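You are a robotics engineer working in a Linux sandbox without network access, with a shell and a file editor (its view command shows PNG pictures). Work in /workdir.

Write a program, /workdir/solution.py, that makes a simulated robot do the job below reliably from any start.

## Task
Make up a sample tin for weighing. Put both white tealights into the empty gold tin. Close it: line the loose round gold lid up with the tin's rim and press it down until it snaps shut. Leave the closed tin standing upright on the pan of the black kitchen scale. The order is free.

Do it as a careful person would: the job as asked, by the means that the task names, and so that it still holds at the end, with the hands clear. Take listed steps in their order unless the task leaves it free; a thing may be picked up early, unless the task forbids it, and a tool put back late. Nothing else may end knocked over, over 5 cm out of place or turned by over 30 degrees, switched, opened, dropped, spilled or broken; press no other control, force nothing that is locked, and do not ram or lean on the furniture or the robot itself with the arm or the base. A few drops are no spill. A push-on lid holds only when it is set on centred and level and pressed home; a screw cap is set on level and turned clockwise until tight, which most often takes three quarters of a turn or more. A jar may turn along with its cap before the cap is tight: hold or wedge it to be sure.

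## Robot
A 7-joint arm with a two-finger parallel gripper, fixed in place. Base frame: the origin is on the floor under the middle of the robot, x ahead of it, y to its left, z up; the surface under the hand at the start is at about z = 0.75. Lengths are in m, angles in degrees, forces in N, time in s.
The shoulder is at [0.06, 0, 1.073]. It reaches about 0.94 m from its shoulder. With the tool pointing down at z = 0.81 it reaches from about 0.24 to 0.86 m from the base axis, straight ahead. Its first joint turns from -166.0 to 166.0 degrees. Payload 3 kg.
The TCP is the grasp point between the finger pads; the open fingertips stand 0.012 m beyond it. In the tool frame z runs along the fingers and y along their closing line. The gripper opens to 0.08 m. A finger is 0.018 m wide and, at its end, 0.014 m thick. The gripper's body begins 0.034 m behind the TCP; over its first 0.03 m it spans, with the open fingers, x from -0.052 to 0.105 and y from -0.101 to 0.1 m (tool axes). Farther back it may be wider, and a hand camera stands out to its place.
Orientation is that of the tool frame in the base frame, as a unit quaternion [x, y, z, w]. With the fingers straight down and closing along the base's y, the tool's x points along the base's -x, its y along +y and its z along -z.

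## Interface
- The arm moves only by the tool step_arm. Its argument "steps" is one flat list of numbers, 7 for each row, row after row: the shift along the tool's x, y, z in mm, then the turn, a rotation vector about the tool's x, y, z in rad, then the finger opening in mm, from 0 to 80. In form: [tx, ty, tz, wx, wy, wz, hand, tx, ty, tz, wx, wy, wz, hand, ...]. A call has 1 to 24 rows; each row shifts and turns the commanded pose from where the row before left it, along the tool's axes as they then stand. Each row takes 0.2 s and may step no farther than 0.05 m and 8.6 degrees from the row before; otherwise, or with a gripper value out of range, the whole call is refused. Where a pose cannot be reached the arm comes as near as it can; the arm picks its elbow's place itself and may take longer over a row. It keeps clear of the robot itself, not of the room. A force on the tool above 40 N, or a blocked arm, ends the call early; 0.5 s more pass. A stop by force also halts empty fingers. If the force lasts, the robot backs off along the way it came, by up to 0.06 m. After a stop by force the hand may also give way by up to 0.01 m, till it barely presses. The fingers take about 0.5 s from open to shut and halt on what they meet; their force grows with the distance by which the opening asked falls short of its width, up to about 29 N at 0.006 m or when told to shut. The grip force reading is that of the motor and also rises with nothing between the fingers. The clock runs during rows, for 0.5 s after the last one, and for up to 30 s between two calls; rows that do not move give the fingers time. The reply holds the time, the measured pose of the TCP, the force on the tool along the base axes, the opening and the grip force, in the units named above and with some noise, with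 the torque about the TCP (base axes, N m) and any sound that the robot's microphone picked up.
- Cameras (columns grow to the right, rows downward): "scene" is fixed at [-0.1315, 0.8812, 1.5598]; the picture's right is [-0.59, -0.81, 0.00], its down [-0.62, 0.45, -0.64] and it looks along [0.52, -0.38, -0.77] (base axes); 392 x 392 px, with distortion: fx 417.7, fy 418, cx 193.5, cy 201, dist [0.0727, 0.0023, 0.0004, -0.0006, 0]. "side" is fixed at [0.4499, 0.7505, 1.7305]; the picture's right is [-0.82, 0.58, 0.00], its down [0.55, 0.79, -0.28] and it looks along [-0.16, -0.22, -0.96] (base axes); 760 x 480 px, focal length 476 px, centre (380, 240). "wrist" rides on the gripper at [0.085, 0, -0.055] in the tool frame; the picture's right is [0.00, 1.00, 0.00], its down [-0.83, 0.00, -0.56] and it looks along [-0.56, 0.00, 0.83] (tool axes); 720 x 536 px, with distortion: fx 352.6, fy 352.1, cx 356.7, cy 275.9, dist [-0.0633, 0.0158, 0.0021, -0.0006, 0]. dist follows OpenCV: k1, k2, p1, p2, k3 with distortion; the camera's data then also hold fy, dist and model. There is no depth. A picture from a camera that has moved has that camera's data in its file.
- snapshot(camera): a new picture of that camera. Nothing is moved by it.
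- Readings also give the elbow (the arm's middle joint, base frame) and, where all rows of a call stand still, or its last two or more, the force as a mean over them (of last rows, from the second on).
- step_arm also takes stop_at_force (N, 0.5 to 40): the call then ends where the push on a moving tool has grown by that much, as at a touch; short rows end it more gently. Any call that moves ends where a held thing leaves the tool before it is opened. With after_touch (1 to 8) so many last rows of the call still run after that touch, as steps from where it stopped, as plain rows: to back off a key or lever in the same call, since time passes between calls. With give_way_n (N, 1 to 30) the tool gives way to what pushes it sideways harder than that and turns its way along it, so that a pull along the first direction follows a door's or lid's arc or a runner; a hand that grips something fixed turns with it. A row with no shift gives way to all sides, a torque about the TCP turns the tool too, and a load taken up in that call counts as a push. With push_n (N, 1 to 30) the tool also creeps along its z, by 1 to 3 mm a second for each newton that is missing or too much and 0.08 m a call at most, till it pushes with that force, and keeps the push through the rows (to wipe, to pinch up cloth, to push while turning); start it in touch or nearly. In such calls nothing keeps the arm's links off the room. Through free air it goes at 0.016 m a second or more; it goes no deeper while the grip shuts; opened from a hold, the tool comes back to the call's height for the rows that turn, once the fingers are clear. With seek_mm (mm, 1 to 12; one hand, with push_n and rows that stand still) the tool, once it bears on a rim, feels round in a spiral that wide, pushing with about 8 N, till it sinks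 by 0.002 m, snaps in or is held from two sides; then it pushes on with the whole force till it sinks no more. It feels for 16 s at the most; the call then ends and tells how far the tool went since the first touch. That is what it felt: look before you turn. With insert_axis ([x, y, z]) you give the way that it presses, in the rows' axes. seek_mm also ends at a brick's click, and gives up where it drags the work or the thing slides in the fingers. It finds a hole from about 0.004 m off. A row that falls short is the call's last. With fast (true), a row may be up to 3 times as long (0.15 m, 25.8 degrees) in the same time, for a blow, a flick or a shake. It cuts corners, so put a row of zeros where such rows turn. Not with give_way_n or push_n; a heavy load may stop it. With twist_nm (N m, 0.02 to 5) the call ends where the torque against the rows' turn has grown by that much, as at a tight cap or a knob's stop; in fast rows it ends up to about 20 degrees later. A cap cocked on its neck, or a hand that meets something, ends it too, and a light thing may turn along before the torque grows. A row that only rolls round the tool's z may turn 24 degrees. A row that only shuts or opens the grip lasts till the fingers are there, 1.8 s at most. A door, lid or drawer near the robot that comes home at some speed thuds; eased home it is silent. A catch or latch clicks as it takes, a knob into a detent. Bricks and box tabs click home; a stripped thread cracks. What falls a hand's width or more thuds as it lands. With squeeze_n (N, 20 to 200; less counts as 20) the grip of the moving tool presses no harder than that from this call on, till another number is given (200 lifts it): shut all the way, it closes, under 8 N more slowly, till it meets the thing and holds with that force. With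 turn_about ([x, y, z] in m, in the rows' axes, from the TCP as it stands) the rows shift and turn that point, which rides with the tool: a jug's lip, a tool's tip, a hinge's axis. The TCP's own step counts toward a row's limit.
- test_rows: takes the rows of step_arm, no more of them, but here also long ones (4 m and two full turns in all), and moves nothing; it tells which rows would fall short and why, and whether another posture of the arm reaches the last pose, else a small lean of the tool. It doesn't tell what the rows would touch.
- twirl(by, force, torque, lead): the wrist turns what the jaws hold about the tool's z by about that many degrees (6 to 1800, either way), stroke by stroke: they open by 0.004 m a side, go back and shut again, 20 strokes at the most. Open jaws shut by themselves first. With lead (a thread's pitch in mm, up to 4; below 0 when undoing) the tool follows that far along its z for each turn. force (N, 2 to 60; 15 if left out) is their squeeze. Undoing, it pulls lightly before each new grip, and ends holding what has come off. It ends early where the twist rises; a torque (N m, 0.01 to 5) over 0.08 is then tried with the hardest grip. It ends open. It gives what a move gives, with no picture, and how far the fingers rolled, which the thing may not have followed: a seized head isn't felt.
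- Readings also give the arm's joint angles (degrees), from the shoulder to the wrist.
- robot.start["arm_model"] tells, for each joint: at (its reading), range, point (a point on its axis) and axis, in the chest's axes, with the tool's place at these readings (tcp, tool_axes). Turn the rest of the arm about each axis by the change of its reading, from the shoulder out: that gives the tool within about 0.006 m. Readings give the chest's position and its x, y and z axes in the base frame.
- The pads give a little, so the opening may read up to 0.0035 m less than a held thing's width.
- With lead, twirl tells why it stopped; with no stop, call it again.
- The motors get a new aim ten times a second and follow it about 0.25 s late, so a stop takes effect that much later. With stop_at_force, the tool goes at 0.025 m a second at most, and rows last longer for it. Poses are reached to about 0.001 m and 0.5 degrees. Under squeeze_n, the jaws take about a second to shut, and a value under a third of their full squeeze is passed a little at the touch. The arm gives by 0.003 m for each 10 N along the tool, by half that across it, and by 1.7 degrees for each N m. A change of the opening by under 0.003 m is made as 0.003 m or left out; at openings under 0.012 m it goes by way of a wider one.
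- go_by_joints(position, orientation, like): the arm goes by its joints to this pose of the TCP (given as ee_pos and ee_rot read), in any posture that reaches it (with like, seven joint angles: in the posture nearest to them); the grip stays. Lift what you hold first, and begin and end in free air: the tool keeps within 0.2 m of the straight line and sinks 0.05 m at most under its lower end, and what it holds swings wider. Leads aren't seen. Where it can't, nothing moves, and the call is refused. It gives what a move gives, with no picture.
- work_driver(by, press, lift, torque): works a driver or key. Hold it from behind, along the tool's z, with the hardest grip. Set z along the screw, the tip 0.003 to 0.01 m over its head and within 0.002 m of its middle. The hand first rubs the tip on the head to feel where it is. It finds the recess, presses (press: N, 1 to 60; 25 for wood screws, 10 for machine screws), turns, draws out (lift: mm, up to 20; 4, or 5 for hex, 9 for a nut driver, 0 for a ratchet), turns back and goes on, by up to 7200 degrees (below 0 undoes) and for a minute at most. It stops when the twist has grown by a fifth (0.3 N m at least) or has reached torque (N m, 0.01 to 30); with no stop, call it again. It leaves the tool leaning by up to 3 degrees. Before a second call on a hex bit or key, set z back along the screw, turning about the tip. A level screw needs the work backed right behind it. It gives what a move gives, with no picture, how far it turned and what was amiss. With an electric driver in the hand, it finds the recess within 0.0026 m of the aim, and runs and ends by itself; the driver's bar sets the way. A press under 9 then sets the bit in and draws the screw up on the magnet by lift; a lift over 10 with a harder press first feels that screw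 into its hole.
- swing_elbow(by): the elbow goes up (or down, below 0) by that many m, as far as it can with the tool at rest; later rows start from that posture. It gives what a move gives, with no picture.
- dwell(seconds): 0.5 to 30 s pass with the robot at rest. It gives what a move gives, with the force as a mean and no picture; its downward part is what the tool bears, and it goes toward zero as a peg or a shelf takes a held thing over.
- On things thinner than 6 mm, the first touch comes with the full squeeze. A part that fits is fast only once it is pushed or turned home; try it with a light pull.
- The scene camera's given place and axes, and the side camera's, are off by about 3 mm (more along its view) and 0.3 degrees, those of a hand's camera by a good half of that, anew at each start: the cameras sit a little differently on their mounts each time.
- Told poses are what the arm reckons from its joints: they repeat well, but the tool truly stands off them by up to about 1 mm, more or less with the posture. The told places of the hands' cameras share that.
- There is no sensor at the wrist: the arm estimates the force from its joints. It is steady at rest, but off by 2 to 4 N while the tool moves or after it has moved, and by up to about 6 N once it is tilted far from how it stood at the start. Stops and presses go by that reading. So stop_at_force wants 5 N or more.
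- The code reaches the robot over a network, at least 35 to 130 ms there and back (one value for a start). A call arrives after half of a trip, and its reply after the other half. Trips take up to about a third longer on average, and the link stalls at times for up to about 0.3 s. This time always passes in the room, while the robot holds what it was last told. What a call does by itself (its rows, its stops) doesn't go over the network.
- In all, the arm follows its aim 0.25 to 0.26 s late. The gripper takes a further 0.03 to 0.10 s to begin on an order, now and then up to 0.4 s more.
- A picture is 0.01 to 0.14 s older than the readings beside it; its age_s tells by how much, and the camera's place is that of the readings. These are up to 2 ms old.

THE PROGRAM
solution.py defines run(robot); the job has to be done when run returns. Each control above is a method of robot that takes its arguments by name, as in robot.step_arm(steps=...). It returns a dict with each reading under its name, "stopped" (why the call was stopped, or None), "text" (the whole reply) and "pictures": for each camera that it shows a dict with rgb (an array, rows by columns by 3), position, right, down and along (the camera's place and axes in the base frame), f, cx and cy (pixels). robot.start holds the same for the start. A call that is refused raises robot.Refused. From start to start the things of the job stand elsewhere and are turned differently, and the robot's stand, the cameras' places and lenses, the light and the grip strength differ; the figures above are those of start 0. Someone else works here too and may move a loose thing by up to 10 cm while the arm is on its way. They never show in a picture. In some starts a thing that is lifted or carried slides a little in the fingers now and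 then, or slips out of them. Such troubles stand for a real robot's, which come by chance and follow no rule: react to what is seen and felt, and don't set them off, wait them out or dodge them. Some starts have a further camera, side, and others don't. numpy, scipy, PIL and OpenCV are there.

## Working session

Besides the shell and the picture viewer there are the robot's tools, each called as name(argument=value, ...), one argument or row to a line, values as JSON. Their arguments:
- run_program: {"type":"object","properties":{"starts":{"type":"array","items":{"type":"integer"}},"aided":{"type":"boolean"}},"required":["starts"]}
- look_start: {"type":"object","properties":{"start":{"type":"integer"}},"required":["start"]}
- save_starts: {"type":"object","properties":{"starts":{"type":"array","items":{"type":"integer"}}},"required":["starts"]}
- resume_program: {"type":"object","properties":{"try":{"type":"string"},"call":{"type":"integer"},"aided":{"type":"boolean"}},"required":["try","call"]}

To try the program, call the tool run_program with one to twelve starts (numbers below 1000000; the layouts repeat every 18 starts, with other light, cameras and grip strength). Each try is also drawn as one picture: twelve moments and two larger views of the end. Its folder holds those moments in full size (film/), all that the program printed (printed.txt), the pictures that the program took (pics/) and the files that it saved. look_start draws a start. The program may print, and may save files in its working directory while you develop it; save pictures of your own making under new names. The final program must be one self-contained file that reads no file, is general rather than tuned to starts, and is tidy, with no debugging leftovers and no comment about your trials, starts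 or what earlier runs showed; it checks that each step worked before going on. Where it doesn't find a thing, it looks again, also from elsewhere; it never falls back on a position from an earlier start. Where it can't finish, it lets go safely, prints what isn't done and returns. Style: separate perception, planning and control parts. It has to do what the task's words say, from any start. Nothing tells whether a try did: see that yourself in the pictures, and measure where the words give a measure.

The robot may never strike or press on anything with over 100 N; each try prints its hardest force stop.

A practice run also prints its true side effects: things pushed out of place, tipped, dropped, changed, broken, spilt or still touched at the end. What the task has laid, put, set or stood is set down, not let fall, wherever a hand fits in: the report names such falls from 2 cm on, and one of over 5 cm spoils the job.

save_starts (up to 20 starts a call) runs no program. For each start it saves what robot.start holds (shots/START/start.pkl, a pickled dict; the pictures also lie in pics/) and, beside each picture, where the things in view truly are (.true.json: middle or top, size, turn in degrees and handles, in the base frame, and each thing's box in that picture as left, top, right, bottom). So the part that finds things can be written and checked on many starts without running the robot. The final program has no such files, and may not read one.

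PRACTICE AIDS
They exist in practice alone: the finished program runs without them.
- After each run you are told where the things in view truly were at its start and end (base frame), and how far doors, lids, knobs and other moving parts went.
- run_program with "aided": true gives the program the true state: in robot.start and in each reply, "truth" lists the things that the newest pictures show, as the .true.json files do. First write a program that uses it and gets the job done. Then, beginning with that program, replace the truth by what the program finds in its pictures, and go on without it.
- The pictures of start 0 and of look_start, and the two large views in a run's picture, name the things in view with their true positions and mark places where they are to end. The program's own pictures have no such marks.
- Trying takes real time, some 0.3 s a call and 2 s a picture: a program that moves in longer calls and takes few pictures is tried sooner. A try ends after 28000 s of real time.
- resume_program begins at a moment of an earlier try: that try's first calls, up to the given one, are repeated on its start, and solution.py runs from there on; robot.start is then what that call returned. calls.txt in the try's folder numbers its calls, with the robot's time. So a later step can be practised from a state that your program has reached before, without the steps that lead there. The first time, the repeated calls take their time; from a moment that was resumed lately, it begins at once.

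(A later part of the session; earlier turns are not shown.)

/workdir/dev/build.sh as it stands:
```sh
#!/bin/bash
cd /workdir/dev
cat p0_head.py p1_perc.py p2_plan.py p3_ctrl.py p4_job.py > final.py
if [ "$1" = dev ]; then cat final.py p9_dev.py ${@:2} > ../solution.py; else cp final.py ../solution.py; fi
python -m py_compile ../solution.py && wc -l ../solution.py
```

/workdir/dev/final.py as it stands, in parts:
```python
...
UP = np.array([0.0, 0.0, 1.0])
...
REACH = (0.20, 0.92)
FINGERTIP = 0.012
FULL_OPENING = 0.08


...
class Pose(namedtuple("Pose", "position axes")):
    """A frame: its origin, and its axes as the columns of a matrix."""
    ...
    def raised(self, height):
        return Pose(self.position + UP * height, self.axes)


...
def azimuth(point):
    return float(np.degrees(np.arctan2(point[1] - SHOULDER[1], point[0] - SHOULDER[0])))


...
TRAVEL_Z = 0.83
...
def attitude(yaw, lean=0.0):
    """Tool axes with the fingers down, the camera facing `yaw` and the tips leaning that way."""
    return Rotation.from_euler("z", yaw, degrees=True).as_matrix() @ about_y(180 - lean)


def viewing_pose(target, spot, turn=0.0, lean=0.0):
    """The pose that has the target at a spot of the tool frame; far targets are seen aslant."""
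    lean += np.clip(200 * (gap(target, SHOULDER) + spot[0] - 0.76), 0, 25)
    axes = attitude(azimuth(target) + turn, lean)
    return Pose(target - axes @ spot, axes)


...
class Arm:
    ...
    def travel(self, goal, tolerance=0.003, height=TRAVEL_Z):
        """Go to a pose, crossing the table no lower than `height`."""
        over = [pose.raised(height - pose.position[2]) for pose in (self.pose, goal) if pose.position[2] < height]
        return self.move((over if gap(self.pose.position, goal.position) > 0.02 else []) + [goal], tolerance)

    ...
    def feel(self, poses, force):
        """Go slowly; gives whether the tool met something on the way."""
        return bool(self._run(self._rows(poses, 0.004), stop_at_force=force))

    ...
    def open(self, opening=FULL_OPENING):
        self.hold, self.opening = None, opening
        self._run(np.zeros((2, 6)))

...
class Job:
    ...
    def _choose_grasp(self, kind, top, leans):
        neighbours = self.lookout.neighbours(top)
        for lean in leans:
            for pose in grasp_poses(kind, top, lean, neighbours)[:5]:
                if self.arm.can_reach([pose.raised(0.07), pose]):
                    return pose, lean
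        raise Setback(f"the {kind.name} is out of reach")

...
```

```bash
cd /workdir/dev; cat p4_job.py
```

```text
# ----------------------------------------------------------------------------
# Looking for things
# ----------------------------------------------------------------------------

CENTRED = 0.012
STRAY = 0.13
WORK_RADIUS = 0.35


class Lookout:
    """Takes the hand's camera to the things and keeps track of where they were last seen."""

    def __init__(self, robot, arm):
        self.robot, self.arm = robot, arm
        self.mount = np.zeros(6)
        self.places = {TEALIGHT: [], LID: [], OPEN_TIN: [], CLOSED_TIN: []}
        self.scale = None
        self.shot = self.picture = None
        bearing = work_bearing(Picture(robot.start["pictures"]["scene"]))
        self.workplace = arm.pose.position if bearing is None else survey_middle(bearing)

    def look(self):
        self.shot = self.robot.snapshot(camera="wrist")["pictures"]["wrist"]
        self.picture = Picture(self.shot, self.mount)
        hide_hand(self.picture, self.arm.pose, self.arm.width, self.arm.hold)
        return self.picture

    def with_hand(self):
        """The last picture, with the fingers and their load left in."""
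        return Picture(self.shot, self.mount)

    def take_stock(self):
        """Note the likeliest places of all things, from the first survey that shows a tin."""
        for pictures, middle in self._surveys((0, -55, 55, -110, 110)):
            self.scale = find_scale(pictures, middle, 0.5)
            taken = []
            for kind, count in ((OPEN_TIN, 1), (LID, 1), (TEALIGHT, 2)):
                found = likely_places(pictures, kind, at_height(middle, TABLE_Z + kind.height), 0.45)
                self.places[kind] = [top for _, top in found if all(gap(top, other) > 0.04 for other in taken)][:count]
                taken += self.places[kind]
            if self.places[OPEN_TIN]:
                self.workplace = self.places[OPEN_TIN][0]
                return
        raise Missing("no open tin is to be seen")

    def calibrate(self):
        """Find the camera's true seat on the hand by viewing the tin's rim from several sides."""
        rim = self.locate(OPEN_TIN)
        sightings = [(self.picture, fit_circle(self.picture, rim, OPEN_TIN.edge))]
        for spot, turn, lean in MOUNT_VIEWS:
            self.arm.travel(viewing_pose(rim, spot, turn, lean))
            sightings += [(self.picture, circle) for circle in find_round(self.look(), OPEN_TIN, rim, 0.015)[:1]]
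        mount, disagreement = fit_mount(sightings, OPEN_TIN.edge)
        if len(sightings) < 3 or disagreement > 0.0012:
            raise Setback("the views of the tin disagree")
        self.mount = mount

    def locate(self, kind):
        """The middle of a thing's top, measured from close by; it is sought where it has gone."""
        known = sorted(self.places[kind], key=lambda place: gap(place, self.arm.pose.position))
        top = self._visit(kind, [place + shift * heading(azimuth(place)) for place in known for shift in (0, -0.07, 0.07)])
        if top is None:
            top = self._search(kind)
        self.forget(kind, top)
        self.places[kind].append(top)
        return top

    def remeasure(self, kind, top):
        """The same thing once more, from where the hand is now; unless it is hidden, two sightings must agree."""
        for _ in range(2):
            self.look()
            if fit_circle(self._view_of(top), top, kind.edge).seen < 0.6:
                return top
            circles = find_round(self._view_of(top), kind, top, CENTRED)
            if not circles:
                break
            before, top = top, circles[0].centre
            if gap(top, before) < 0.0025:
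                return top
        raise Setback(f"the {kind.name} is no longer where it was")

    def inspect(self, kind, place):
        """Look all round the place where a thing has come down; gives how it lies, unless flat on the table or pan."""
        pictures = [self.look() for turn in (-115, 0, 115) if self._go_to(viewing_pose(place, SPOT_AHEAD, turn))]
        thing = find_aslant(pictures, kind, place, self.places[OPEN_TIN]) if len(pictures) > 1 else None
        flat = thing and abs(thing.tilt) < 8 and thing.middle[2] < PAN_Z + kind.height
        return None if flat else thing

    def locate_scale(self):
        """The scale, seen whole from above."""
        for guess in self._scale_guesses():
            for _ in range(3):
                self._go_to(viewing_pose(guess.centre, SPOT_WHOLE_SCALE))
                scale = find_scale([self.look()], guess.centre, STRAY)
                if scale is None:
                    break
                if gap(scale.centre, guess.centre) < 0.03 and scale.score > 0.5:
                    self.scale = scale
                    return scale
                guess = scale
        raise Missing("the scale is not to be seen")

    def forget(self, kind, place):
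        """Drop the noted place of this kind that is nearest to the given one."""
        self.places[kind] = sorted(self.places[kind], key=lambda noted: gap(noted, place))[1:]

    def neighbours(self, top):
        """Points on the tops of all known things but the one at `top`."""
        tops = [place + kind.radius * unit_circle(24)
                for kind, places in self.places.items() for place in places if gap(place, top) > CENTRED]
        return np.vstack(tops + [scale_top(self.scale) if self.scale else np.empty((0, 3))])

    def _view_of(self, top):
        """The last picture without what the open tin covers, if a thing at this height is lower than it."""
        rims = [rim for rim in self.places[OPEN_TIN] if rim[2] > top[2] + 0.005]
        return self.picture.without(cylinder(OPEN_TIN, rim) for rim in rims)

    def _surveys(self, offsets=(0, -30, 30)):
        """Pairs of pictures from high up with the middle of what they show, the likeliest side first."""
        for offset in offsets:
            bearing = azimuth(self.workplace) + offset
            pictures = [self.look() for side in (-14, 14) if abs(bearing) < 140 and self._swing_to(bearing + side)]
            if pictures:
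                yield pictures, survey_middle(bearing)

    def _swing_to(self, bearing):
        """Get to a survey pose, drawing the arm in first where its own stand is in the way."""
        if self.arm.pose.position[2] < 0.95:
            self.arm.rise(0.96 - self.arm.pose.position[2])
        if self.arm.swing(*survey_pose(bearing)):
            return True
        turns = np.clip(azimuth(self.arm.pose.position) + np.array([35, 0, -35]), -150, 150)
        return any(self.arm.swing(*tucked_pose(turn)) and self.arm.swing(*survey_pose(bearing)) for turn in turns)

    def _go_to(self, pose):
        """Go to a viewing pose; gives whether the hand got about there."""
        return self.arm.travel(pose) < 0.05

    def _scale_guesses(self):
        if self.scale:
            yield self.scale
        for pictures, middle in self._surveys():
            scale = find_scale(pictures, middle, 0.5)
            if scale and scale.score > 0.6:
                yield scale

    def _supports(self, kind):
        """The heights that a thing may rest at, each with a test for the places that have it."""
        def on_scale(place):
            return self.scale is not None and beyond_scale(place - self.scale.centre, self.scale.yaw) < 0

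        def on_table(place):
            rims = [] if kind is OPEN_TIN else self.places[OPEN_TIN]
            return not on_scale(place) and all(gap(place, rim) > OPEN_TIN.radius for rim in rims)

        return [(TABLE_Z, on_table), (PAN_Z, on_scale)]

    def _visit(self, kind, guesses):
        """Look at each guess, and at whatever shows around it, till the thing is in the middle of a view."""
        visited = []
        while guesses and len(visited) < 10:
            guess, *guesses = guesses
            if any(gap(guess, place) < CENTRED / 2 for place in visited):
                continue
            if self.arm.hold and not visited:
                view = loaded_viewing_pose(self.arm.hold, self.arm.pose, guess)
            else:
                view = viewing_pose(guess, SPOT_INTO_TIN if kind is OPEN_TIN else SPOT_BELOW)
            visited.append(guess)
            if not self._go_to(view):
                continue
            self.look()
            circles = []
            for z, has_it in self._supports(kind):
                near = at_height(guess, z + kind.height)
                circles += [circle for circle in find_round(self._view_of(near), kind, near, STRAY) if has_it(circle.centre)]
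            circles.sort(key=lambda circle: gap(circle.centre, guess) + 10 * abs(circle.radius - kind.edge))
            if circles and gap(circles[0].centre, guess) < CENTRED:
                return circles[0].centre
            guesses = [circle.centre for circle in circles] + guesses
        return None

    def _search(self, kind):
        for pictures, _ in self._surveys():
            found = []
            for z, has_it in self._supports(kind):
                near = at_height(self.workplace, z + kind.height)
                found += [(score, top) for score, top in likely_places(pictures, kind, near, WORK_RADIUS) if has_it(top)]
            top = self._visit(kind, [top for _, top in sorted(found, key=lambda item: -item[0])[:3]])
            if top is not None:
                return top
        raise Missing(f"no {kind.name} is to be seen")


# ----------------------------------------------------------------------------
# The job
# ----------------------------------------------------------------------------

TRIES = 9
TIN_CARRY_Z = PAN_Z + 0.013
PAN_TOLERANCE = 0.025


class Job:
    """The steps of the task. Each one checks its result and can be taken up again after a setback."""

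    def __init__(self, robot):
        self.arm = Arm(robot)
        self.lookout = Lookout(robot, self.arm)
        self.put_in = 0

    def get_ready(self):
        self.lookout.take_stock()
        self.lookout.calibrate()

    def fill_tin(self):
        for _ in range(4):
            if not self.arm.hold:
                rim = self.lookout.locate(OPEN_TIN)
                count = count_tealights(self.lookout.picture, rim)
                if count == 2:
                    return
                self.put_in = max(self.put_in, count)
                try:
                    self._pick_up(TEALIGHT)
                except Missing:
                    if self.put_in < 2:
                        raise
                    print("Both tealights went into the tin and none lies about, but they don't show as a flat stack.")
                    return
            self._lower_into_tin()
        raise Setback("the tin doesn't show two tealights")

    def close_tin(self):
        if "snap" not in self.arm.heard:
            if not self.arm.hold:
                self._pick_up(LID)
            if not any(self._seat_lid() and self._press_lid() for _ in range(2)):
                self._put_back()
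                raise Setback("the lid did not snap on")
        top = at_height(self.arm.pose.position, TABLE_Z + CLOSED_TIN.height)
        self.lookout.places.update({LID: [], OPEN_TIN: [], CLOSED_TIN: [top]})
        self._let_go()

    def weigh_tin(self):
        if not self.arm.hold:
            pan = self.lookout.locate_scale().pan
            self._pick_up(CLOSED_TIN, sorted(LEANS, key=lambda lean: not self._reaches(pan, lean)))
        self._stand_on_pan()
        top = self.lookout.locate(CLOSED_TIN)
        pan = self.lookout.locate_scale().pan
        if gap(top, pan) > PAN_TOLERANCE:
            raise Setback("the tin is not on the middle of the pan")

    def persist(self, step):
        """Take a step till it has worked."""
        setbacks = []
        while True:
            try:
                if setbacks:
                    self._recover(setbacks)
                return step()
            except Setback as setback:
                setbacks.append(setback)
                if len(setbacks) == TRIES or sum(isinstance(earlier, Missing) for earlier in setbacks) == 3:
                    raise
                print(f"Trying again: {setback}.")

    def withdraw(self):
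        """Set down whatever is held and take the hand away."""
        try:
            self._get_clear()
            if self.arm.hold:
                self._put_back()
        except Setback:
            if self.arm.hold:
                self.arm.feel([self.arm.pose.raised(TABLE_Z - self.arm.load_foot()[2])], 6)
            self._let_go()

    def _recover(self, setbacks):
        """Get clear; see where a slipped thing has come down, and put it back flat if it lies aslant."""
        self._get_clear()
        slips = [setback for setback in setbacks if isinstance(setback, Slip)]
        if not slips or self.arm.hold or not isinstance(setbacks[-1], (Slip, Missing)):
            return
        hold = slips[-1].hold
        top = at_height(slips[-1].place, TABLE_Z + hold.kind.height)
        aslant = self.lookout.inspect(hold.kind, top)
        if aslant:
            grasp, lean = righting_grasp(aslant)
            self._reach_down(hold.kind, grasp)
            self.arm.grip(hold._replace(lean=lean))
            self._put_back()
        else:
            self.lookout.places[hold.kind].append(top)

    def _get_clear(self):
        floor = TIN_CARRY_Z + CLOSED_TIN.grip if self.arm.hold else TRAVEL_Z
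        if self.arm.pose.position[2] < floor:
            self.arm.rise(floor - self.arm.pose.position[2])
        if not self.arm.hold:
            self.arm.open()

    def _let_go(self, opening=FULL_OPENING):
        self.arm.open(opening)
        self.arm.rise(0.05)
        self.arm.opening = FULL_OPENING

    def _reaches(self, pan, lean):
        """Whether the tool gets the tin to the pan with this lean, with something to spare."""
        pose = Pose(pan + UP * CLOSED_TIN.grip + 0.015 * heading(azimuth(pan)), attitude(azimuth(pan), lean))
        return lean == LEANS[-1] or self.arm.can_reach([pose.raised(0.06), pose])

    def _choose_grasp(self, kind, top, leans):
        neighbours = self.lookout.neighbours(top)
        for lean in leans:
            for pose in grasp_poses(kind, top, lean, neighbours)[:5]:
                if self.arm.can_reach([pose.raised(0.07), pose]):
                    return pose, lean
        raise Setback(f"the {kind.name} is out of reach")

    def _reach_down(self, kind, grasp):
        arm = self.arm
        arm.opening = kind.opening
        arm.line_up(grasp.raised(0.055 + kind.height - kind.grip))
        if arm.feel([grasp], 8) and arm.pose.position[2] > grasp.position[2] + 0.002:
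            raise Setback(f"the hand met something on its way down to the {kind.name}")

    def _pick_up(self, kind, leans=LEANS):
        top = self.lookout.locate(kind)
        grasp, lean = self._choose_grasp(kind, top, leans)
        self.arm.travel(Pose(top + UP * 0.06, grasp.axes))
        top = self.lookout.remeasure(kind, top)
        foot = top - UP * kind.height
        self._reach_down(kind, Pose(foot + UP * kind.grip, grasp.axes))
        self.arm.grip(Hold(kind, lean, UP * (self.arm.pose.position[2] - foot[2]), foot))
        self.lookout.forget(kind, top)

    def _put_back(self):
        """Stand the held thing where it was taken from."""
        hold = self.arm.hold
        top = hold.source + UP * hold.kind.height
        grasp, _ = self._choose_grasp(hold.kind, top, [hold.lean, 0])
        self.arm.travel(grasp.raised(0.05), height=TRAVEL_Z + 0.02)
        self.arm.feel([grasp.raised(-0.008)], 6)
        self.lookout.places[hold.kind].append(top)
        self._let_go(hold.kind.opening)

    def _lower_into_tin(self):
        """Lower the tealight into the tin's mouth till the fingers, which don't fit in, are at the rim."""
        arm = self.arm
        rim = self.lookout.locate(OPEN_TIN)
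        tips = FINGERTIP + 0.003 + 0.009 * np.sin(np.radians(arm.hold.lean))
        release = Pose(rim + UP * tips, attitude(azimuth(rim), arm.hold.lean))
        arm.line_up(release.raised(0.02))
        if arm.feel([release], 8) and arm.pose.position[2] > release.position[2] + 0.003:
            raise Setback("the tealight met the rim")
        if not rim_is_at(self.lookout.look(), rim):
            raise Setback("the tin is no longer under the tealight")
        self._let_go(2 * TEALIGHT.radius + 0.01)
        self.put_in += 1

    def _follow_lid(self):
        """Correct the hold by how the lid sits in the fingers now; gives whether it sits well enough."""
        hold = self.arm.hold
        lid = lid_in_hand(self.lookout.with_hand(), hold.frame(self.arm.pose))
        if lid:
            hold = hold._replace(lean=hold.lean + lid.tilt, foot=lid.middle @ about_y(lid.tilt) + UP * LID.height / 2)
        self.arm.hold = hold
        return -12 < hold.lean < 22 and abs(hold.foot[0]) < 0.007 and hold.foot[2] < LID.grip + 0.005

    def _seat_lid(self):
        """Set the lid level on the tin; gives whether it has sunk over the rim."""
        arm = self.arm
        rim = self.lookout.locate(OPEN_TIN)
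        if not self._follow_lid():
            return False
        start, *path = hook_path(arm.hold, rim, arm.pose.yaw())
        arm.line_up(start, height=start.position[2])
        arm.feel(path, 7)
        level = Pose(arm.pose.position, path[-1].axes)
        touched = arm.feel([level, level.raised(rim[2] - LID_OVERLAP - 0.006 - arm.load_foot()[2])], 5)
        return touched and arm.load_foot()[2] < rim[2] - 0.002

    def _press_lid(self):
        """Press the lid home; gives whether it snapped, or else holds the tin under a light pull."""
        arm = self.arm
        for force in (16, 23):
            arm.press(force)
            if "snap" in arm.heard:
                return True
        foot, pull = at_height(arm.load_foot(), TABLE_Z), 0.015
        arm.rise(pull)
        self.lookout.look()
        if not tin_has_risen(self.lookout.with_hand(), foot, pull):
            return False
        arm.feel([arm.pose.raised(-pull - 0.005)], 6)
        return True

    def _hover_over_pan(self):
        """Carry the tin low to the pan, making sure on the way that the scale is still there."""
        arm, lookout = self.arm, self.lookout
        for _ in range(3):
            pan = lookout.scale.pan
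            hover = carrying_pose(arm.hold, at_height(pan, TIN_CARRY_Z), azimuth(pan))
            pictures = []
            for short in (0.08, 0.0):
                arm.travel(Pose(hover.position - short * heading(azimuth(pan)), hover.axes), height=hover.position[2])
                pictures.append(lookout.look())
            scale = find_scale(pictures, lookout.scale.centre, STRAY)
            if scale and gap(scale.centre, lookout.scale.centre) < 0.02:
                return
            lookout.locate_scale()
        raise Setback("the scale is not under the tin")

    def _stand_on_pan(self):
        arm = self.arm
        self._hover_over_pan()
        if gap(arm.load_foot(), self.lookout.scale.pan) > PAN_TOLERANCE:
            raise Setback("the pan is out of reach")
        if not arm.feel([arm.pose.raised(PAN_Z - 0.008 - arm.load_foot()[2])], 6):
            raise Setback("the tin did not meet the pan")
        self.lookout.places[CLOSED_TIN] = [at_height(arm.load_foot(), PAN_Z + CLOSED_TIN.height)]
        self._let_go()


def run(robot):
    job = Job(robot)
    steps = [(job.get_ready, "finding the things"), (job.fill_tin, "putting both tealights into the tin"),
             (job.close_tin, "closing the tin"), (job.weigh_tin, "standing the tin on the scale")]
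    for index, (step, _) in enumerate(steps):
        try:
            job.persist(step)
        except (Setback, robot.Refused) as trouble:
            job.withdraw()
            print(f"Stopped, because {trouble}. Not done: " + "; ".join(name for _, name in steps[index:]) + ".")
            return
    print("Done: the closed tin stands on the scale with both tealights in it.")
```

```bash
cd /workdir; sed -n 95,125p runs/022_start67/log.txt | cut -c1-260; echo; sed -n 100,120p runs/022_start69/log.txt | cut -c1-260; cat runs/022_start69/printed.txt; cat dev/p9_dev.py; cat dev/d_stage0.py dev/d_stage2.py
```

```text
    find_round open tin []
76.7 move/travel/lid2 [0.3961, -0.1746, 0.8181] [0.9, 1.6, -0.7] 0.0704   
77.7 open/lose/lid2 [0.3961, -0.1745, 0.8182] [0.8, 1.5, -0.7] 0.0801   
78.8 open/lose/lid2 [0.3961, -0.1745, 0.8182] [0.9, 1.6, -0.5] 0.0801   
80.0 move/rise/lose [0.3958, -0.1738, 0.8884] [0.0, 1.1, -0.9] 0.0801   
82.2 move/travel/lose [0.4052, -0.1793, 0.899] [-0.1, 0.0, -0.9] 0.0801   
DROP {'name': 'tin lid', 'centre': [0.396, -0.173, 0.799], 'size': [0.072, 0.07, 0.011], 'yaw': -4.0, 'tilt': 13, 'foot_top_z': [0.783, 0.815]}
83.4 open/get_clear/recover [0.4054, -0.1794, 0.8994] [0.2, 0.3, -0.9] 0.0801   
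87.2 move/travel/go_to [0.4238, -0.162, 0.8513] [0.5, 0.6, 0.6] 0.0801   
PIC 20 inspect:lid recover
91.0 move/travel/go_to [0.3569, -0.1656, 0.8517] [1.1, 0.5, -1.1] 0.0801   
PIC 21 inspect:lid recover
94.9 move/travel/go_to [0.3883, -0.2253, 0.8519] [-0.4, 0.8, -0.2] 0.0801   
PIC 22 inspect:lid recover
    find_aslant lid Aslant(middle=([ 0.3962, -0.1742,  0.7981]), bearing=(120.13312), tilt=(11.76))
111.4 move/travel/line_up [0.3963, -0.1735, 0.8531] [-0.2, 0.3, -0.7] 0.0801   
112.2 move/travel/line_up [0.3951, -0.1746, 0.8542] [-0.3, 0.5, -0.7] 0.0801   
113.0 move/travel/line_up [0.3966, -0.1745, 0.8532] [0.0, 0.0, -0.3] 0.0801   
116.2 feel/reach_down/recover [0.3966, -0.1749, 0.8024] [0.7, 1.4, 0.1] 0.0801   
117.5 grip/recover [0.397, -0.1744, 0.8025] [0.7, 0.4, -0.2] 0.0697   
120.2 move/travel/put_back [0.3984, -0.05, 0.8147] [1.1, -0.5, -1.1] 0.0697   
123.7 feel/put_back/recover [0.3996, -0.0489, 0.7641] [0.7, 0.6, -0.6] 0.0697 stopped in row 15: the force on the tool passed its limit at 40 N (the readings are from after the stop); the commanded pose is now the measured one  
124.7 open/let_go/put_back [0.3996, -0.049, 0.764] [0.7, 0.2, -1.0] 0.0797   
125.7 move/rise/let_go [0.3996, -0.0498, 0.8144] [0.6, 0.8, -0.9] 0.0796   
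128.0 move/travel/go_to [0.4098, -0.0513, 0.8903] [0.3, 0.6, -0.4] 0.0796   
PIC 23 visit:lid locate pick_up close_tin
    find_round lid [Circle(centre=([ 0.3977, -0.0479,  0.761 ]), radius=(0.034417262673269416), quality=(0.9666666666666667), seen=(1.0))]
    find_round lid []
130.2 move/travel/pick_up [0.3968, -0.0477, 0.8206] [-0.6, 0.9, 0.4] 0.0796   
PIC 24 remeasure:lid pick_up close_tin
    find_round lid [Circle(centre=([ 0.3986, -0.0478,  0.761 ]), radius=(0.03415329430296375), quality=(0.9083333333333333), seen=(1.0))]

DROP {'name': 'tin lid', 'centre': [0.402, -0.083, 0.799], 'size': [0.072, 0.07, 0.011], 'yaw': -6.0, 'tilt': 10, 'foot_top_z': [0.785, 0.813]}
74.9 open/get_clear/recover [0.411, -0.0838, 0.8996] [-1.6, -1.3, -0.7] 0.0801   
78.5 move/travel/go_to [0.4077, -0.0348, 0.8517] [1.5, -0.3, 0.8] 0.0801   
PIC 20 inspect:lid recover
82.3 move/travel/go_to [0.3451, -0.0589, 0.8501] [-1.9, -0.1, 0.4] 0.0801   
PIC 21 inspect:lid recover
86.1 move/travel/go_to [0.3936, -0.106, 0.852] [1.0, -0.7, -0.2] 0.0801   
PIC 22 inspect:lid recover
    find_aslant lid Aslant(middle=([ 0.4016, -0.0817,  0.7987]), bearing=(119.7632), tilt=(-9.0))
103.0 move/travel/line_up [0.402, -0.0817, 0.854] [-0.8, -0.8, -1.7] 0.0801   
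106.2 feel/reach_down/recover [0.4017, -0.0816, 0.8035] [0.6, -0.4, 2.5] 0.0801   
107.8 grip/recover [0.4017, -0.0817, 0.8034] [0.4, -0.6, 1.9] 0.0693   
110.5 move/travel/put_back [0.4002, 0.051, 0.8146] [-1.4, 1.3, 2.0] 0.0693   
114.1 feel/put_back/recover [0.4, 0.0501, 0.7635] [0.3, -0.6, -0.8] 0.0693 stopped in row 15: the force on the tool passed its limit at 40 N (the readings are from after the stop); the commanded pose is now the measured one  
115.3 open/let_go/put_back [0.4003, 0.0499, 0.7635] [0.0, -0.6, -0.2] 0.0798   
116.2 move/rise/let_go [0.3992, 0.0503, 0.8133] [1.0, -1.6, -0.6] 0.0801   
118.4 move/travel/go_to [0.41, 0.0519, 0.8911] [-1.1, -0.8, -2.1] 0.0801   
PIC 23 visit:lid locate pick_up close_tin
    find_round lid [Circle(centre=([0.4009, 0.0494, 0.761 ]), radius=(0.03431795341769114), quality=(0.9833333333333333), seen=(1.0))]
    find_round lid []
121.0 move/travel/pick_up [0.4014, 0.049, 0.8207] [-0.3, 0.7, 1.0] 0.0801   
offset 0.0034
STAGED tin lid [0.402, -0.083, 0.799] 10
Trying again: the lid slipped out of the fingers.
Done: the closed tin stands on the scale with both tealights in it.


# ---- DEV LOGGING ----
import pickle as _pk, sys as _sys
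np.set_printoptions(precision=4, suppress=True, linewidth=200)
_LOG = open('log.txt', 'w')
def _log(*a): print(*a, file=_LOG, flush=True)
_look, _read0, _run0 = Lookout.look, Arm._read, run
_N = [0]
class _Spy:
    def __init__(s, r): s.r = r; s.truth = None
    def __getattr__(s, k): return getattr(s.r, k)
    def snapshot(s, **k):
        d = s.r.snapshot(**k); s.truth = d.get('truth'); return d
def _who():
    f = _sys._getframe(2); out = []
    while f and f.f_code.co_name != 'persist' and len(out) < 8:
        if not f.f_code.co_name.startswith('<'):
            k = f.f_locals.get('kind'); out.append(f.f_code.co_name.strip('_') + (':' + k.name.replace(' ', '') if isinstance(k, Kind) and len(out) == 0 else ''))
        f = f.f_back
    return out
def look(self):
    p = _look(self); w = _who(); a = self.arm
    shot = dict(self.shot); shot['rgb'] = cv2.imencode('.png', np.asarray(shot['rgb']))[1]
    _pk.dump(dict(pic=shot, truth=self.robot.truth, pos=a.pose.position, axes=a.pose.axes, width=a.width, mount=self.mount, who=w,
                  hold=a.hold and (a.hold.kind.name, a.hold.lean, a.hold.foot)), open(f'{_N[0]:03d}_{w[0].replace(":", "-")}.pkl', 'wb'))
    _log('PIC', _N[0], *w); _N[0] += 1
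    return p
Lookout.look = look
def _read(self, reply):
    short = [k for k in reply if 'reach' in k]
    _log(reply['time_s'], '/'.join(_who()[1:4]), reply['ee_pos'], reply['ft_force'], reply['gripper_width'], reply['stopped'] or '', reply.get('heard') or '', 'SHORT' if short else '')
    return _read0(self, reply)
Arm._read = _read
def _wrap(name):
    f = globals()[name]
    def g(*a, **k):
        r = f(*a, **k); _log('   ', name, *[x.name for x in a if isinstance(x, Kind)], str(r).replace('np.float64', '').replace('array', '')[:600]); return r
    globals()[name] = g
for _n in ('find_round', 'likely_places', 'count_tealights', 'rim_is_at', 'tin_has_risen', 'fit_mount', 'lid_in_hand', 'find_scale', 'work_bearing'): _wrap(_n)
def run(robot): _run0(_Spy(robot))
_wrap('find_aslant')
_done = set(); _R = []
def _rng(job):
    if not _R: _R.append(np.random.default_rng(int(np.asarray(job.arm.robot.start['pictures']['scene']['rgb']).sum())))
    return _R[0]
def _lose(job, name, opening=0.08):
    arm = job.arm; hold = arm.hold; p = arm.pose.position
    arm.open(opening); arm.open(); arm.rise(0.07); arm.travel(viewing_pose(at_height(p, 0.77), SPOT_BELOW)); arm.robot.snapshot(camera='wrist')
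    t = sorted([t for t in arm.robot.truth if t['name'] == name], key=lambda t: gap(t['centre'], p))[0]
    _log('DROP', t); print('STAGED', name, t['centre'], t['tilt'])
    raise Slip(hold, p + heading(_rng(job).uniform(0, 360)) * _rng(job).uniform(0, 0.04))
def _stage(name, f):
    g = getattr(Job, name)
    def h(job):
        if name not in _done:
            _done.add(name); f(job)
        return g(job)
    setattr(Job, name, h)
def _lid2(job):
    arm = job.arm; rim = job.lookout.locate(OPEN_TIN)
    p = at_height(rim, 0.818) + heading(_rng(job).uniform(0, 360)) * _rng(job).uniform(0.0, 0.015)
    arm.travel(Pose(p, arm.pose.axes)); print('offset', round(gap(p, rim), 4)); _lose(job, 'tin lid')
_stage('_seat_lid', _lid2)
```

```bash
cd /workdir/dev; cat p1_perc.py
```

```text
# ----------------------------------------------------------------------------
# Perception
# ----------------------------------------------------------------------------

Circle = namedtuple("Circle", "centre radius quality seen")
LidPose = namedtuple("LidPose", "middle tilt")
# A thing that does not lie flat: its upper face is tilted toward `bearing`.
Aslant = namedtuple("Aslant", "middle bearing tilt")
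Scale = namedtuple("Scale", "centre yaw pan score")


class Picture:
    """A camera picture with its projection and its edges."""

    def __init__(self, data, mount=None):
        self.rgb = np.asarray(data["rgb"], np.float32)
        self.origin = np.array(data["position"], float)
        self.axes = np.column_stack([data["right"], data["down"], data["along"]])
        if mount is not None:
            self.origin, self.axes = remount(self.origin, self.axes, mount)
        self.focal = np.array([data["f"], data.get("fy", data["f"])])
        self.middle = np.array([data["cx"], data["cy"]])
        self.dist = np.array(data.get("dist", np.zeros(5)), float)
        self.clear = np.zeros(self.rgb.shape[:2], np.float32)
        self.clear[3:-3, 3:-3] = 1.0
        self.edges = self._find_edges(1.0)

    def _find_edges(self, blur):
        """Per pixel: the edge normal as a doubled angle, the edge's weight (0..1) and its energy."""
        tone = cv2.GaussianBlur(np.log(self.rgb + 20.0), (0, 0), blur)
        gx = cv2.Scharr(tone, -1, 1, 0, scale=1 / 32)
        gy = cv2.Scharr(tone, -1, 0, 1, scale=1 / 32)
        energy = (gx * gx + gy * gy).sum(2) + 1e-9
        floor = 2.0 * np.median(energy) + 1.2 * cv2.GaussianBlur(energy, (0, 0), 3.0 * blur)
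        weight = energy ** 2 / (energy ** 2 + floor ** 2)
        return np.dstack([(gx * gx - gy * gy).sum(2), (2 * gx * gy).sum(2), weight, energy])

    def project(self, points):
        """Pixels of base-frame points; those far outside the view land off the picture."""
        local = (np.asarray(points) - self.origin) @ self.axes
        depth = np.maximum(local[..., 2], 1e-6)
        x, y = np.clip(local[..., 0] / depth, -3, 3), np.clip(local[..., 1] / depth, -3, 3)
        k1, k2, p1, p2, k3 = self.dist[:5]
        r2 = np.minimum(x * x + y * y, 2.5)
        gain = 1 + r2 * (k1 + r2 * (k2 + r2 * k3))
        bent = np.stack([x * gain + 2 * p1 * x * y + p2 * (r2 + 2 * x * x),
                         y * gain + 2 * p2 * x * y + p1 * (r2 + 2 * y * y)], -1)
        return bent * self.focal + self.middle

    def hide(self, points):
        """Leave out what the convex body with these corners covers."""
        cv2.fillConvexPoly(self.clear, cv2.convexHull(self.project(points).astype(np.int32)), 0.0)

    def without(self, bodies):
        """A copy that leaves out these bodies as well."""
        picture = copy.copy(self)
        picture.clear = self.clear.copy()
        for points in bodies:
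            picture.hide(points)
        return picture

    def blurred(self, blur):
        """A copy with edges about this many pixels wide, for a coarse search."""
        picture = copy.copy(self)
        picture.edges = self._find_edges(blur)
        return picture

    def pixel_size(self, point):
        return float(np.linalg.norm(point - self.origin) / self.focal[0])

    def along_outlines(self, outlines):
        """Edge support, edge energy and visibility along closed outlines (outline, point, xyz)."""
        pixels = self.project(outlines)
        tangent = np.roll(pixels, -1, 1) - np.roll(pixels, 1, 1)
        normal = np.arctan2(tangent[..., 0], -tangent[..., 1])
        cos2, sin2, weight, energy = np.moveaxis(sample(self.edges, pixels), -1, 0)
        agree = np.maximum(np.cos(np.arctan2(sin2, cos2) - 2 * normal), 0.0) ** 3
        seen = sample(self.clear, pixels) > 0.99
        return weight * agree * seen, energy * agree * seen, seen


def sample(image, pixels):
    return cv2.remap(image, pixels.astype(np.float32), None, cv2.INTER_LINEAR)


def remount(origin, axes, mount):
    """A camera's place and axes after a small shift and turn on its mount."""
    return origin + axes @ mount[:3], axes @ Rotation.from_rotvec(mount[3:]).as_matrix()


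def level_grid(centre, half_width, cell, z):
    steps = np.arange(-round(half_width / cell), round(half_width / cell) + 1) * cell
    x, y = np.meshgrid(centre[0] + steps, centre[1] + steps)
    return np.dstack([x, y, np.full_like(x, z)])


def lattice(*ranges):
    return np.stack(np.meshgrid(*ranges), -1).reshape(-1, len(ranges))


def climb(guesses, step, score):
    """Each guess moved to its best neighbour one step away, with the scores there; the best come first."""
    around = guesses[:, None] + step * lattice(*[(-1, 0, 1)] * len(step))
    scores = score(around.reshape(-1, len(step))).reshape(len(guesses), -1)
    order = np.argsort(-scores.max(1))
    return around[order, scores.argmax(1)[order]], scores.max(1)[order]


def in_reach(points):
    distance = np.linalg.norm(points[..., :2] - SHOULDER, axis=-1)
    return (distance > REACH[0]) & (distance < REACH[1])


def circle_candidates(pictures, radius, near, half_width, cell):
    """(score, centre) of level circles at the height of `near` that the pictures agree on."""
    grid = level_grid(near, half_width + radius + 2 * cell, cell, near[2])
    offsets = level_grid((0, 0), radius + 2 * cell, cell, 0)
    ring = np.maximum(1 - np.abs(np.linalg.norm(offsets, axis=2) - radius) / cell, 0)
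    ring /= ring.sum()
    bearing = np.arctan2(offsets[..., 1], offsets[..., 0])
    fields, cover = {2: 0.0, 4: 0.0}, 0.0
    for picture in pictures:
        pixels = picture.project(grid)
        cos2, sin2, weight, _ = np.moveaxis(sample(picture.edges, pixels), -1, 0)
        angle = np.arctan2(sin2, cos2) / 2
        normal = np.dstack([np.cos(angle), np.sin(angle)])
        by_y, by_x = np.gradient(pixels, axis=(0, 1))
        on_plane = np.arctan2((normal * by_y).sum(2), (normal * by_x).sum(2))
        seen = sample(picture.clear, pixels)
        cover = cover + seen
        for order in fields:
            fields[order] = fields[order] + seen * weight * np.exp(1j * order * on_plane)
    votes = sum(signal.fftconvolve(field, ring * np.exp(-1j * order * bearing), "same").real
                for order, field in fields.items()) / len(fields)
    views = signal.fftconvolve(cover, ring, "same")
    score = votes / np.maximum(views, 0.8 * min(len(pictures), 2))
    score *= in_reach(grid) & (np.linalg.norm(grid - near, axis=2) <= half_width)
    peaks = (score == ndimage.maximum_filter(score, int(radius / cell) | 1)) & (score > 0.12)
    return sorted(zip(score[peaks], grid[peaks]), key=lambda peak: -peak[0])[:6]


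def fit_circle(picture, centre, radius):
    """Draw a level circle onto the edges near it."""
    rays = unit_circle(120)
    design = rays + UP
    slack = max(0.0007, picture.pixel_size(centre))
    index = np.arange(len(rays))
    for width in (3.5, 2.5, 2.0, 2.0):
        offsets = np.linspace(-width, width, 57) * slack
        support, energy, seen = picture.along_outlines(centre + (radius + offsets)[:, None, None] * rays)
        best = np.argmax(np.sqrt(energy) * np.exp(-(offsets / offsets[-1]) ** 2)[:, None], 0)
        found, strength = offsets[best], support[best, index]
        change = np.zeros(3)
        for _ in range(6):
            weight = strength / (1 + ((found - design @ change) / slack) ** 2) ** 2
            change = np.linalg.solve(design.T @ (design * weight[:, None]) + 0.1 * np.eye(3),
                                     design.T @ (weight * found))
        centre, radius = centre + at_height(change, 0), radius + change[2]
    seen = seen[len(offsets) // 2]
    good = seen & (strength > 0.3) & (np.abs(found - design @ change) < slack)
    return Circle(centre, radius, good.sum() / max(seen.sum(), 1), seen.mean())


def is_pale(picture, circle):
    """Whether a circle's inside is white or bare metal, rather than gold or strongly coloured."""
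    spots = circle.centre + circle.radius * np.linspace(0.3, 0.8, 4)[:, None, None] * unit_circle(24)
    pixels = picture.project(spots)
    colours = sample(picture.rgb, pixels)[sample(picture.clear, pixels) > 0.99] + 1.0
    return len(colours) > 0 and np.median(colours[:, 2] / colours[:, 0]) > 0.2


def looks_like(kind, picture, circle):
    """Whether a fitted circle is the top of such a thing; the tin's sharp rim has to fit best."""
    least_quality, slack = (0.83, 0.0022) if kind is OPEN_TIN else (0.70, 0.0013)
    return (circle.seen > 0.35 and circle.quality > least_quality and abs(circle.radius - kind.edge) < slack
            and (kind is not TEALIGHT or is_pale(picture, circle)))


def find_round(picture, kind, near, half_width):
    """Top circles of the things of this kind around `near`, at its height."""
    circles = [fit_circle(picture, centre, kind.edge)
               for _, centre in circle_candidates([picture], kind.edge, near, half_width, 0.001)]
    return [circle for circle in circles if looks_like(kind, picture, circle)]


def likely_places(pictures, kind, near, half_width):
    """(score, top middle) of what may be things of this kind in pictures taken from afar."""
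    candidates = circle_candidates(pictures, kind.edge, near, half_width, 0.0015)
    return [(score, centre) for score, centre in candidates if score > 0.3]


def work_bearing(picture):
    """The azimuth at which a fixed camera shows the round things of the job, if it shows any."""
    angles = []
    for kind in (TEALIGHT, OPEN_TIN):
        middle = at_height(SHOULDER, TABLE_Z + kind.height)
        angles += [azimuth(centre) for _, centre in circle_candidates([picture], kind.edge, middle, REACH[1], 0.002)[:2]]
    return float(np.median(angles)) if angles else None


def count_tealights(picture, rim):
    """How many tealights are stacked in the open tin, from the height of the topmost one."""
    fits = []
    for count in (1, 2):
        top = rim + UP * (TIN_FLOOR + count * TEALIGHT.height - OPEN_TIN.height)
        for _, centre in circle_candidates([picture], TEALIGHT.radius, top, 0.015, 0.0007)[:1]:
            circle = fit_circle(picture, centre, TEALIGHT.radius)
            error = abs(circle.radius - TEALIGHT.radius)
            if circle.quality > 0.7 and error < 0.0012:
                fits.append((circle.quality - 200 * error, count))
    return max(fits)[1] if fits else 0


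def rim_is_at(picture, rim):
    """Whether the part of the tin's rim that the hand leaves in view is where it was."""
    circle = fit_circle(picture, rim, OPEN_TIN.edge)
    return circle.quality > 0.55 and gap(circle.centre, rim) < 0.005


def tin_has_risen(picture, foot, rise):
    """Whether the tin's lower edge shows `rise` above the place where it stood, and not there."""
    ring = unit_circle(72)
    facing = ring @ (picture.origin - foot) > 0.7 * gap(picture.origin, foot)

    def support(height):
        levels = height + np.linspace(-0.004, 0.004, 33)
        outlines = foot + ring * OPEN_TIN.radius + levels[:, None, None] * UP
        return np.sqrt(picture.along_outlines(outlines)[1][:, facing].max(0)).mean()

    return support(rise) > support(0.0)


def fit_mount(sightings, radius):
    """The camera's true seat on the hand, from (picture, circle) views of one resting circle.

    Gives the shift and turn on the mount, and by how much the views still disagree.
    """
    centre = sightings[0][1].centre
    rays = [(circle.centre + circle.radius * unit_circle(8) - picture.origin) @ picture.axes
            for picture, circle in sightings]
    spread = np.array([0.002, 0.002, 0.004, 0.003, 0.003, 0.003])

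    def misses(unknown):
        result = []
        for (picture, _), local in zip(sightings, rays):
            origin, axes = remount(picture.origin, picture.axes, unknown[:6])
            ways = local @ axes.T
            hits = origin + ways * ((centre[2] - origin[2]) / ways[:, 2:])
            result.append(np.linalg.norm(hits[:, :2] - unknown[6:], axis=1) - radius)
        return np.concatenate(result)

    fit = optimize.least_squares(lambda unknown: np.r_[misses(unknown) / 0.0004, unknown[:6] / spread],
                                 np.r_[np.zeros(6), centre[:2]], x_scale=0.001)
    return fit.x[:6], np.abs(misses(fit.x)).max()


def cylinder(kind, end):
    """Corners of a body just round a thing that reaches from `end` toward lower z."""
    ring = end + unit_circle(24) * (kind.radius + 0.002)
    return np.vstack([ring + UP * 0.002, ring - UP * (kind.height + 0.002)])


def hide_hand(picture, tool, width, hold):
    """Leave the fingers and what they hold out of a picture of the hand's camera."""
    sections = ((FINGERTIP + 0.001, 0.011, 0.017), (-0.04, 0.015, 0.038))
    for side in (-1, 1):
        picture.hide(tool.place([(x, side * (width / 2 + y), z) for z, half, thickness in sections
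                                 for x in (-half, half) for y in (-0.001, thickness)]))
    if hold:
        picture.hide(hold.frame(tool).place(cylinder(hold.kind, hold.foot)))


def lid_in_hand(picture, frame):
    """The held lid's middle in the hold's frame and its tilt about the closing line, if it shows."""
    ring, bevel = unit_circle(72), 0.0005
    top = ring * (LID.edge - bevel) - UP * (LID.height / 2 - bevel)
    skirt = ring * (LID.radius - bevel) + UP * LID.height / 2
    facing = ring[:, 0] > 0.4

    def support(guesses):
        tilts = Rotation.from_euler("y", guesses[:, 3:], degrees=True).as_matrix().transpose(0, 2, 1)
        on_top, on_skirt = (picture.along_outlines(frame.place(outline @ tilts + guesses[:, None, :3]))[0]
                            for outline in (top, skirt))
        return np.hstack([on_top, on_skirt[:, facing]]).mean(1)

    step = np.array([0.001, 0.001, 0.001, 2.5])
    middle = np.array([0.0, 0.0, LID.grip - LID.height / 2, 0.0])
    guesses = middle + step * lattice(range(-12, 13), range(-1, 2), range(-6, 9), range(-8, 9))
    guesses = guesses[np.argsort(-support(guesses))[:12]]
    for shrink in 0.65 ** np.arange(1, 7):
        guesses, scores = climb(guesses, step * shrink, support)
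    return LidPose(guesses[0, :3], guesses[0, 3]) if scores[0] > 0.35 else None


def rings_of(kind):
    """A thing's round edges from the top down: radius, height over the middle, and the way that its face looks."""
    half = kind.height / 2 - 0.0005
    if kind is CLOSED_TIN:
        return [(kind.edge, half, 1), (kind.radius, half - LID.height, 0), (OPEN_TIN.radius - 0.0005, -half, -1)]
    return [(kind.edge, half, 1), (kind.edge, -half, -1)]


def outline_support(pictures, kind, guesses):
    """How well the pictures show the round edges and the flanks of a thing at each guess (middle, bearing, tilt)."""
    middles, rings = guesses[:, None, :3], rings_of(kind)
    axes = Rotation.from_euler("ZY", guesses[:, 3:], degrees=True).as_matrix().transpose(0, 2, 1)
    outward, axis = unit_circle(20) @ axes, axes[:, 2:]
    spine = middles + np.linspace(-0.35, 0.25, 4)[:, None] * kind.height * axis
    on_rings = on_flanks = count = 0.0
    for picture in pictures:
        for radius, height, face in rings:
            ring = middles + radius * outward + height * axis
            support, _, seen = picture.along_outlines(ring)
            sight = picture.origin - ring
            seen &= ((sight * outward).sum(2) > 0) | ((sight * face * axis).sum(2) > 0)
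            on_rings, count = on_rings + (support * seen).sum(1), count + seen.sum(1)
        across = np.cross(axis, picture.origin - middles)
        across *= rings[-1][0] / np.linalg.norm(across, axis=2, keepdims=True)
        on_flanks += sum(picture.along_outlines(spine + side * across)[0].mean(1) for side in (-1, 1))
    return (on_rings / np.maximum(count, 20 * len(pictures))) ** 0.7 * (on_flanks / (2 * len(pictures))) ** 0.3


def find_aslant(pictures, kind, near, rims):
    """A thing lying anyhow around `near`, or on the tin's rim, from pictures all round it."""
    step = np.array([0.005, 0.005, 0.006, 20, 15])
    guesses = np.r_[near[:2], 0, 0, 0] + step * lattice(range(-14, 15), range(-14, 15), (0, 3), range(18), range(7))
    tilt = np.radians(guesses[:, 4])
    guesses[:, 2] += TABLE_Z + kind.radius * np.sin(tilt) + kind.height / 2 * np.cos(tilt)
    for rim in rims:
        guesses[np.linalg.norm(guesses[:, :2] - rim[:2], axis=1) < 0.028, 2] = rim[2] + 0.003

    def support(blur):
        views = [picture.blurred(blur) for picture in pictures]
        return lambda poses: np.hstack([outline_support(views, kind, part) for part in np.array_split(poses, 40)])

    guesses = guesses[np.argsort(-support(4.0)(guesses))]
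    for blur, count in ((3.0, 500), (2.0, 100), (1.5, 30), (1.0, 10), (1.0, 10), (1.0, 10)):
        step = step * 0.6
        guesses, scores = climb(guesses[:count], step, support(blur))
    return Aslant(guesses[0, :3], *guesses[0, 3:]) if scores[0] > 0.3 else None


def beyond_scale(offsets, yaw):
    """Distance outside the scale's outline (below 0: inside) of points given from its middle."""
    local = np.abs(offsets[..., :2] @ np.column_stack([heading(yaw), heading(yaw + 90)])[:2])
    over = local - (SCALE_HALF - SCALE_CORNER)
    return np.linalg.norm(np.maximum(over, 0), axis=-1) + np.minimum(over.max(-1), 0) - SCALE_CORNER


def scale_evidence(pictures, grid):
    """Per grid point: how black it is (-1..1, 0 where unseen) and how much fine detail it shows."""
    black, detail, cover = (np.zeros(grid.shape[:2]) for _ in range(3))
    for picture in pictures:
        pixels = picture.project(grid)
        seen = sample(picture.clear, pixels) > 0.99
        if seen.any():
            colour = sample(picture.rgb, pixels)
            value = colour.max(2)
            dark = value < 0.35 * np.percentile(value[seen], 80)
            glare = colour.min(2) > 0.75 * value
            black += seen * np.where(dark, 1.0, np.where(glare, 0.3, -1.0))
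            detail += seen * np.sqrt(sample(picture.edges, pixels)[..., 3])
            cover += seen
    return black / np.maximum(cover, 1), detail / np.maximum(cover, 1)


def find_scale(pictures, near, half_width):
    """The black slab of the scale, with the middle of its pan toward the end without the display."""
    cell, extent = 0.004, np.linalg.norm(SCALE_HALF) + 0.03
    grid = level_grid(near, half_width + extent, cell, TABLE_Z + SCALE_HEIGHT / 2)
    black, detail = scale_evidence(pictures, grid)
    offsets = level_grid((0, 0), extent, cell, 0)
    allowed = in_reach(grid) & (np.linalg.norm((grid - near)[..., :2], axis=2) <= half_width)
    fits = []
    for yaw in range(0, 180, 4):
        distance = beyond_scale(offsets, yaw)
        inside = (distance < 0) * np.where(distance > -0.025, 2.0, 1.0)
        border = (distance > 0.004) & (distance < 0.03)
        score = signal.fftconvolve(black, inside / inside.sum() - border / border.sum(), "same") / 2 * allowed
        peak = np.unravel_index(np.argmax(score), score.shape)
        fits.append((score[peak], yaw, grid[peak]))
    score, yaw, centre = max(fits, key=lambda fit: fit[0])
    if score < 0.3:
        return None
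    along, across = (grid - centre) @ heading(yaw), (grid - centre) @ heading(yaw + 90)
    front, back = (detail[(np.abs(end * along - DISPLAY_SHIFT) < 0.015) & (np.abs(across) < 0.035)].mean()
                   for end in (1, -1))
    shift = PAN_SHIFT * np.sign(back - front) * (max(front, back) > 2 * min(front, back))
    centre = at_height(centre, PAN_Z)
    return Scale(centre, yaw, centre + shift * heading(yaw), score)
```

```bash
cd /workdir/dev; cat subst.py; cat > /tmp/ed.py <<'EOF'
import sys; sys.path.insert(0,'/workdir/dev')
def sub(path, a, b):
    s = open(path).read(); assert s.count(a) == 1, (path, a, s.count(a)); open(path,'w').write(s.replace(a, b))
sub('p0_head.py', 'FINGERTIP = 0.012\n', 'FINGERTIP = 0.012\nFINGER_WIDTH = 0.018\n')
sub('p2_plan.py', '''def viewing_pose(''', '''def tips_below(lean):
    """How far the fingertips reach below the TCP at this lean."""
    return FINGERTIP * np.cos(np.radians(lean)) + FINGER_WIDTH / 2 * abs(np.sin(np.radians(lean)))


def viewing_pose(''')
sub('p4_job.py', '''        grasp, _ = self._choose_grasp(hold.kind, top, [hold.lean, 0])
        self.arm.travel(grasp.raised(0.05), height=TRAVEL_Z + 0.02)
        self.arm.feel([grasp.raised(-0.008)], 6)
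''', '''        grasp, lean = self._choose_grasp(hold.kind, top, [hold.lean, 0])
        self.arm.travel(grasp.raised(0.05), height=TRAVEL_Z + 0.02)
        self.arm.feel([grasp.raised(max(-0.008, tips_below(lean) + 0.002 - hold.kind.grip))], 6)
''')
sub('p4_job.py', '''        tips = FINGERTIP + 0.003 + 0.009 * np.sin(np.radians(arm.hold.lean))
        release = Pose(rim + UP * tips, attitude(azimuth(rim), arm.hold.lean))
''', '''        release = Pose(rim + UP * (tips_below(arm.hold.lean) + 0.003), attitude(azimuth(rim), arm.hold.lean))
''')
EOF
python /tmp/ed.py && ./build.sh && awk 'length>120 {print FILENAME": "FNR": "length": "$0}' p?_*.py | grep -v p9_; python -m pyflakes final.py 2>&1 | head
```

```text
def sub(f,*pairs):
    s=open(f).read()
    for a,b in pairs:
        assert s.count(a)==1,(f,a,s.count(a)); s=s.replace(a,b)
    open(f,'w').write(s)
def between(f,a,b,new):
    s=open(f).read(); i=s.index(a); j=s.index(b,i); open(f,'w').write(s[:i]+new+s[j:])
1185 ../solution.py
p1_perc.py: 197: 121:         angles += [azimuth(centre) for _, centre in circle_candidates([picture], kind.edge, middle, REACH[1], 0.002)[:2]]
p4_job.py: 61: 123:         top = self._visit(kind, [place + shift * heading(azimuth(place)) for place in known for shift in (0, -0.07, 0.07)])
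p4_job.py: 176: 125:                 circles += [circle for circle in find_round(self._view_of(near), kind, near, STRAY) if has_it(circle.centre)]
p4_job.py: 188: 121:                 found += [(score, top) for score, top in likely_places(pictures, kind, near, WORK_RADIUS) if has_it(top)]
python3.13: No module named pyflakes
```

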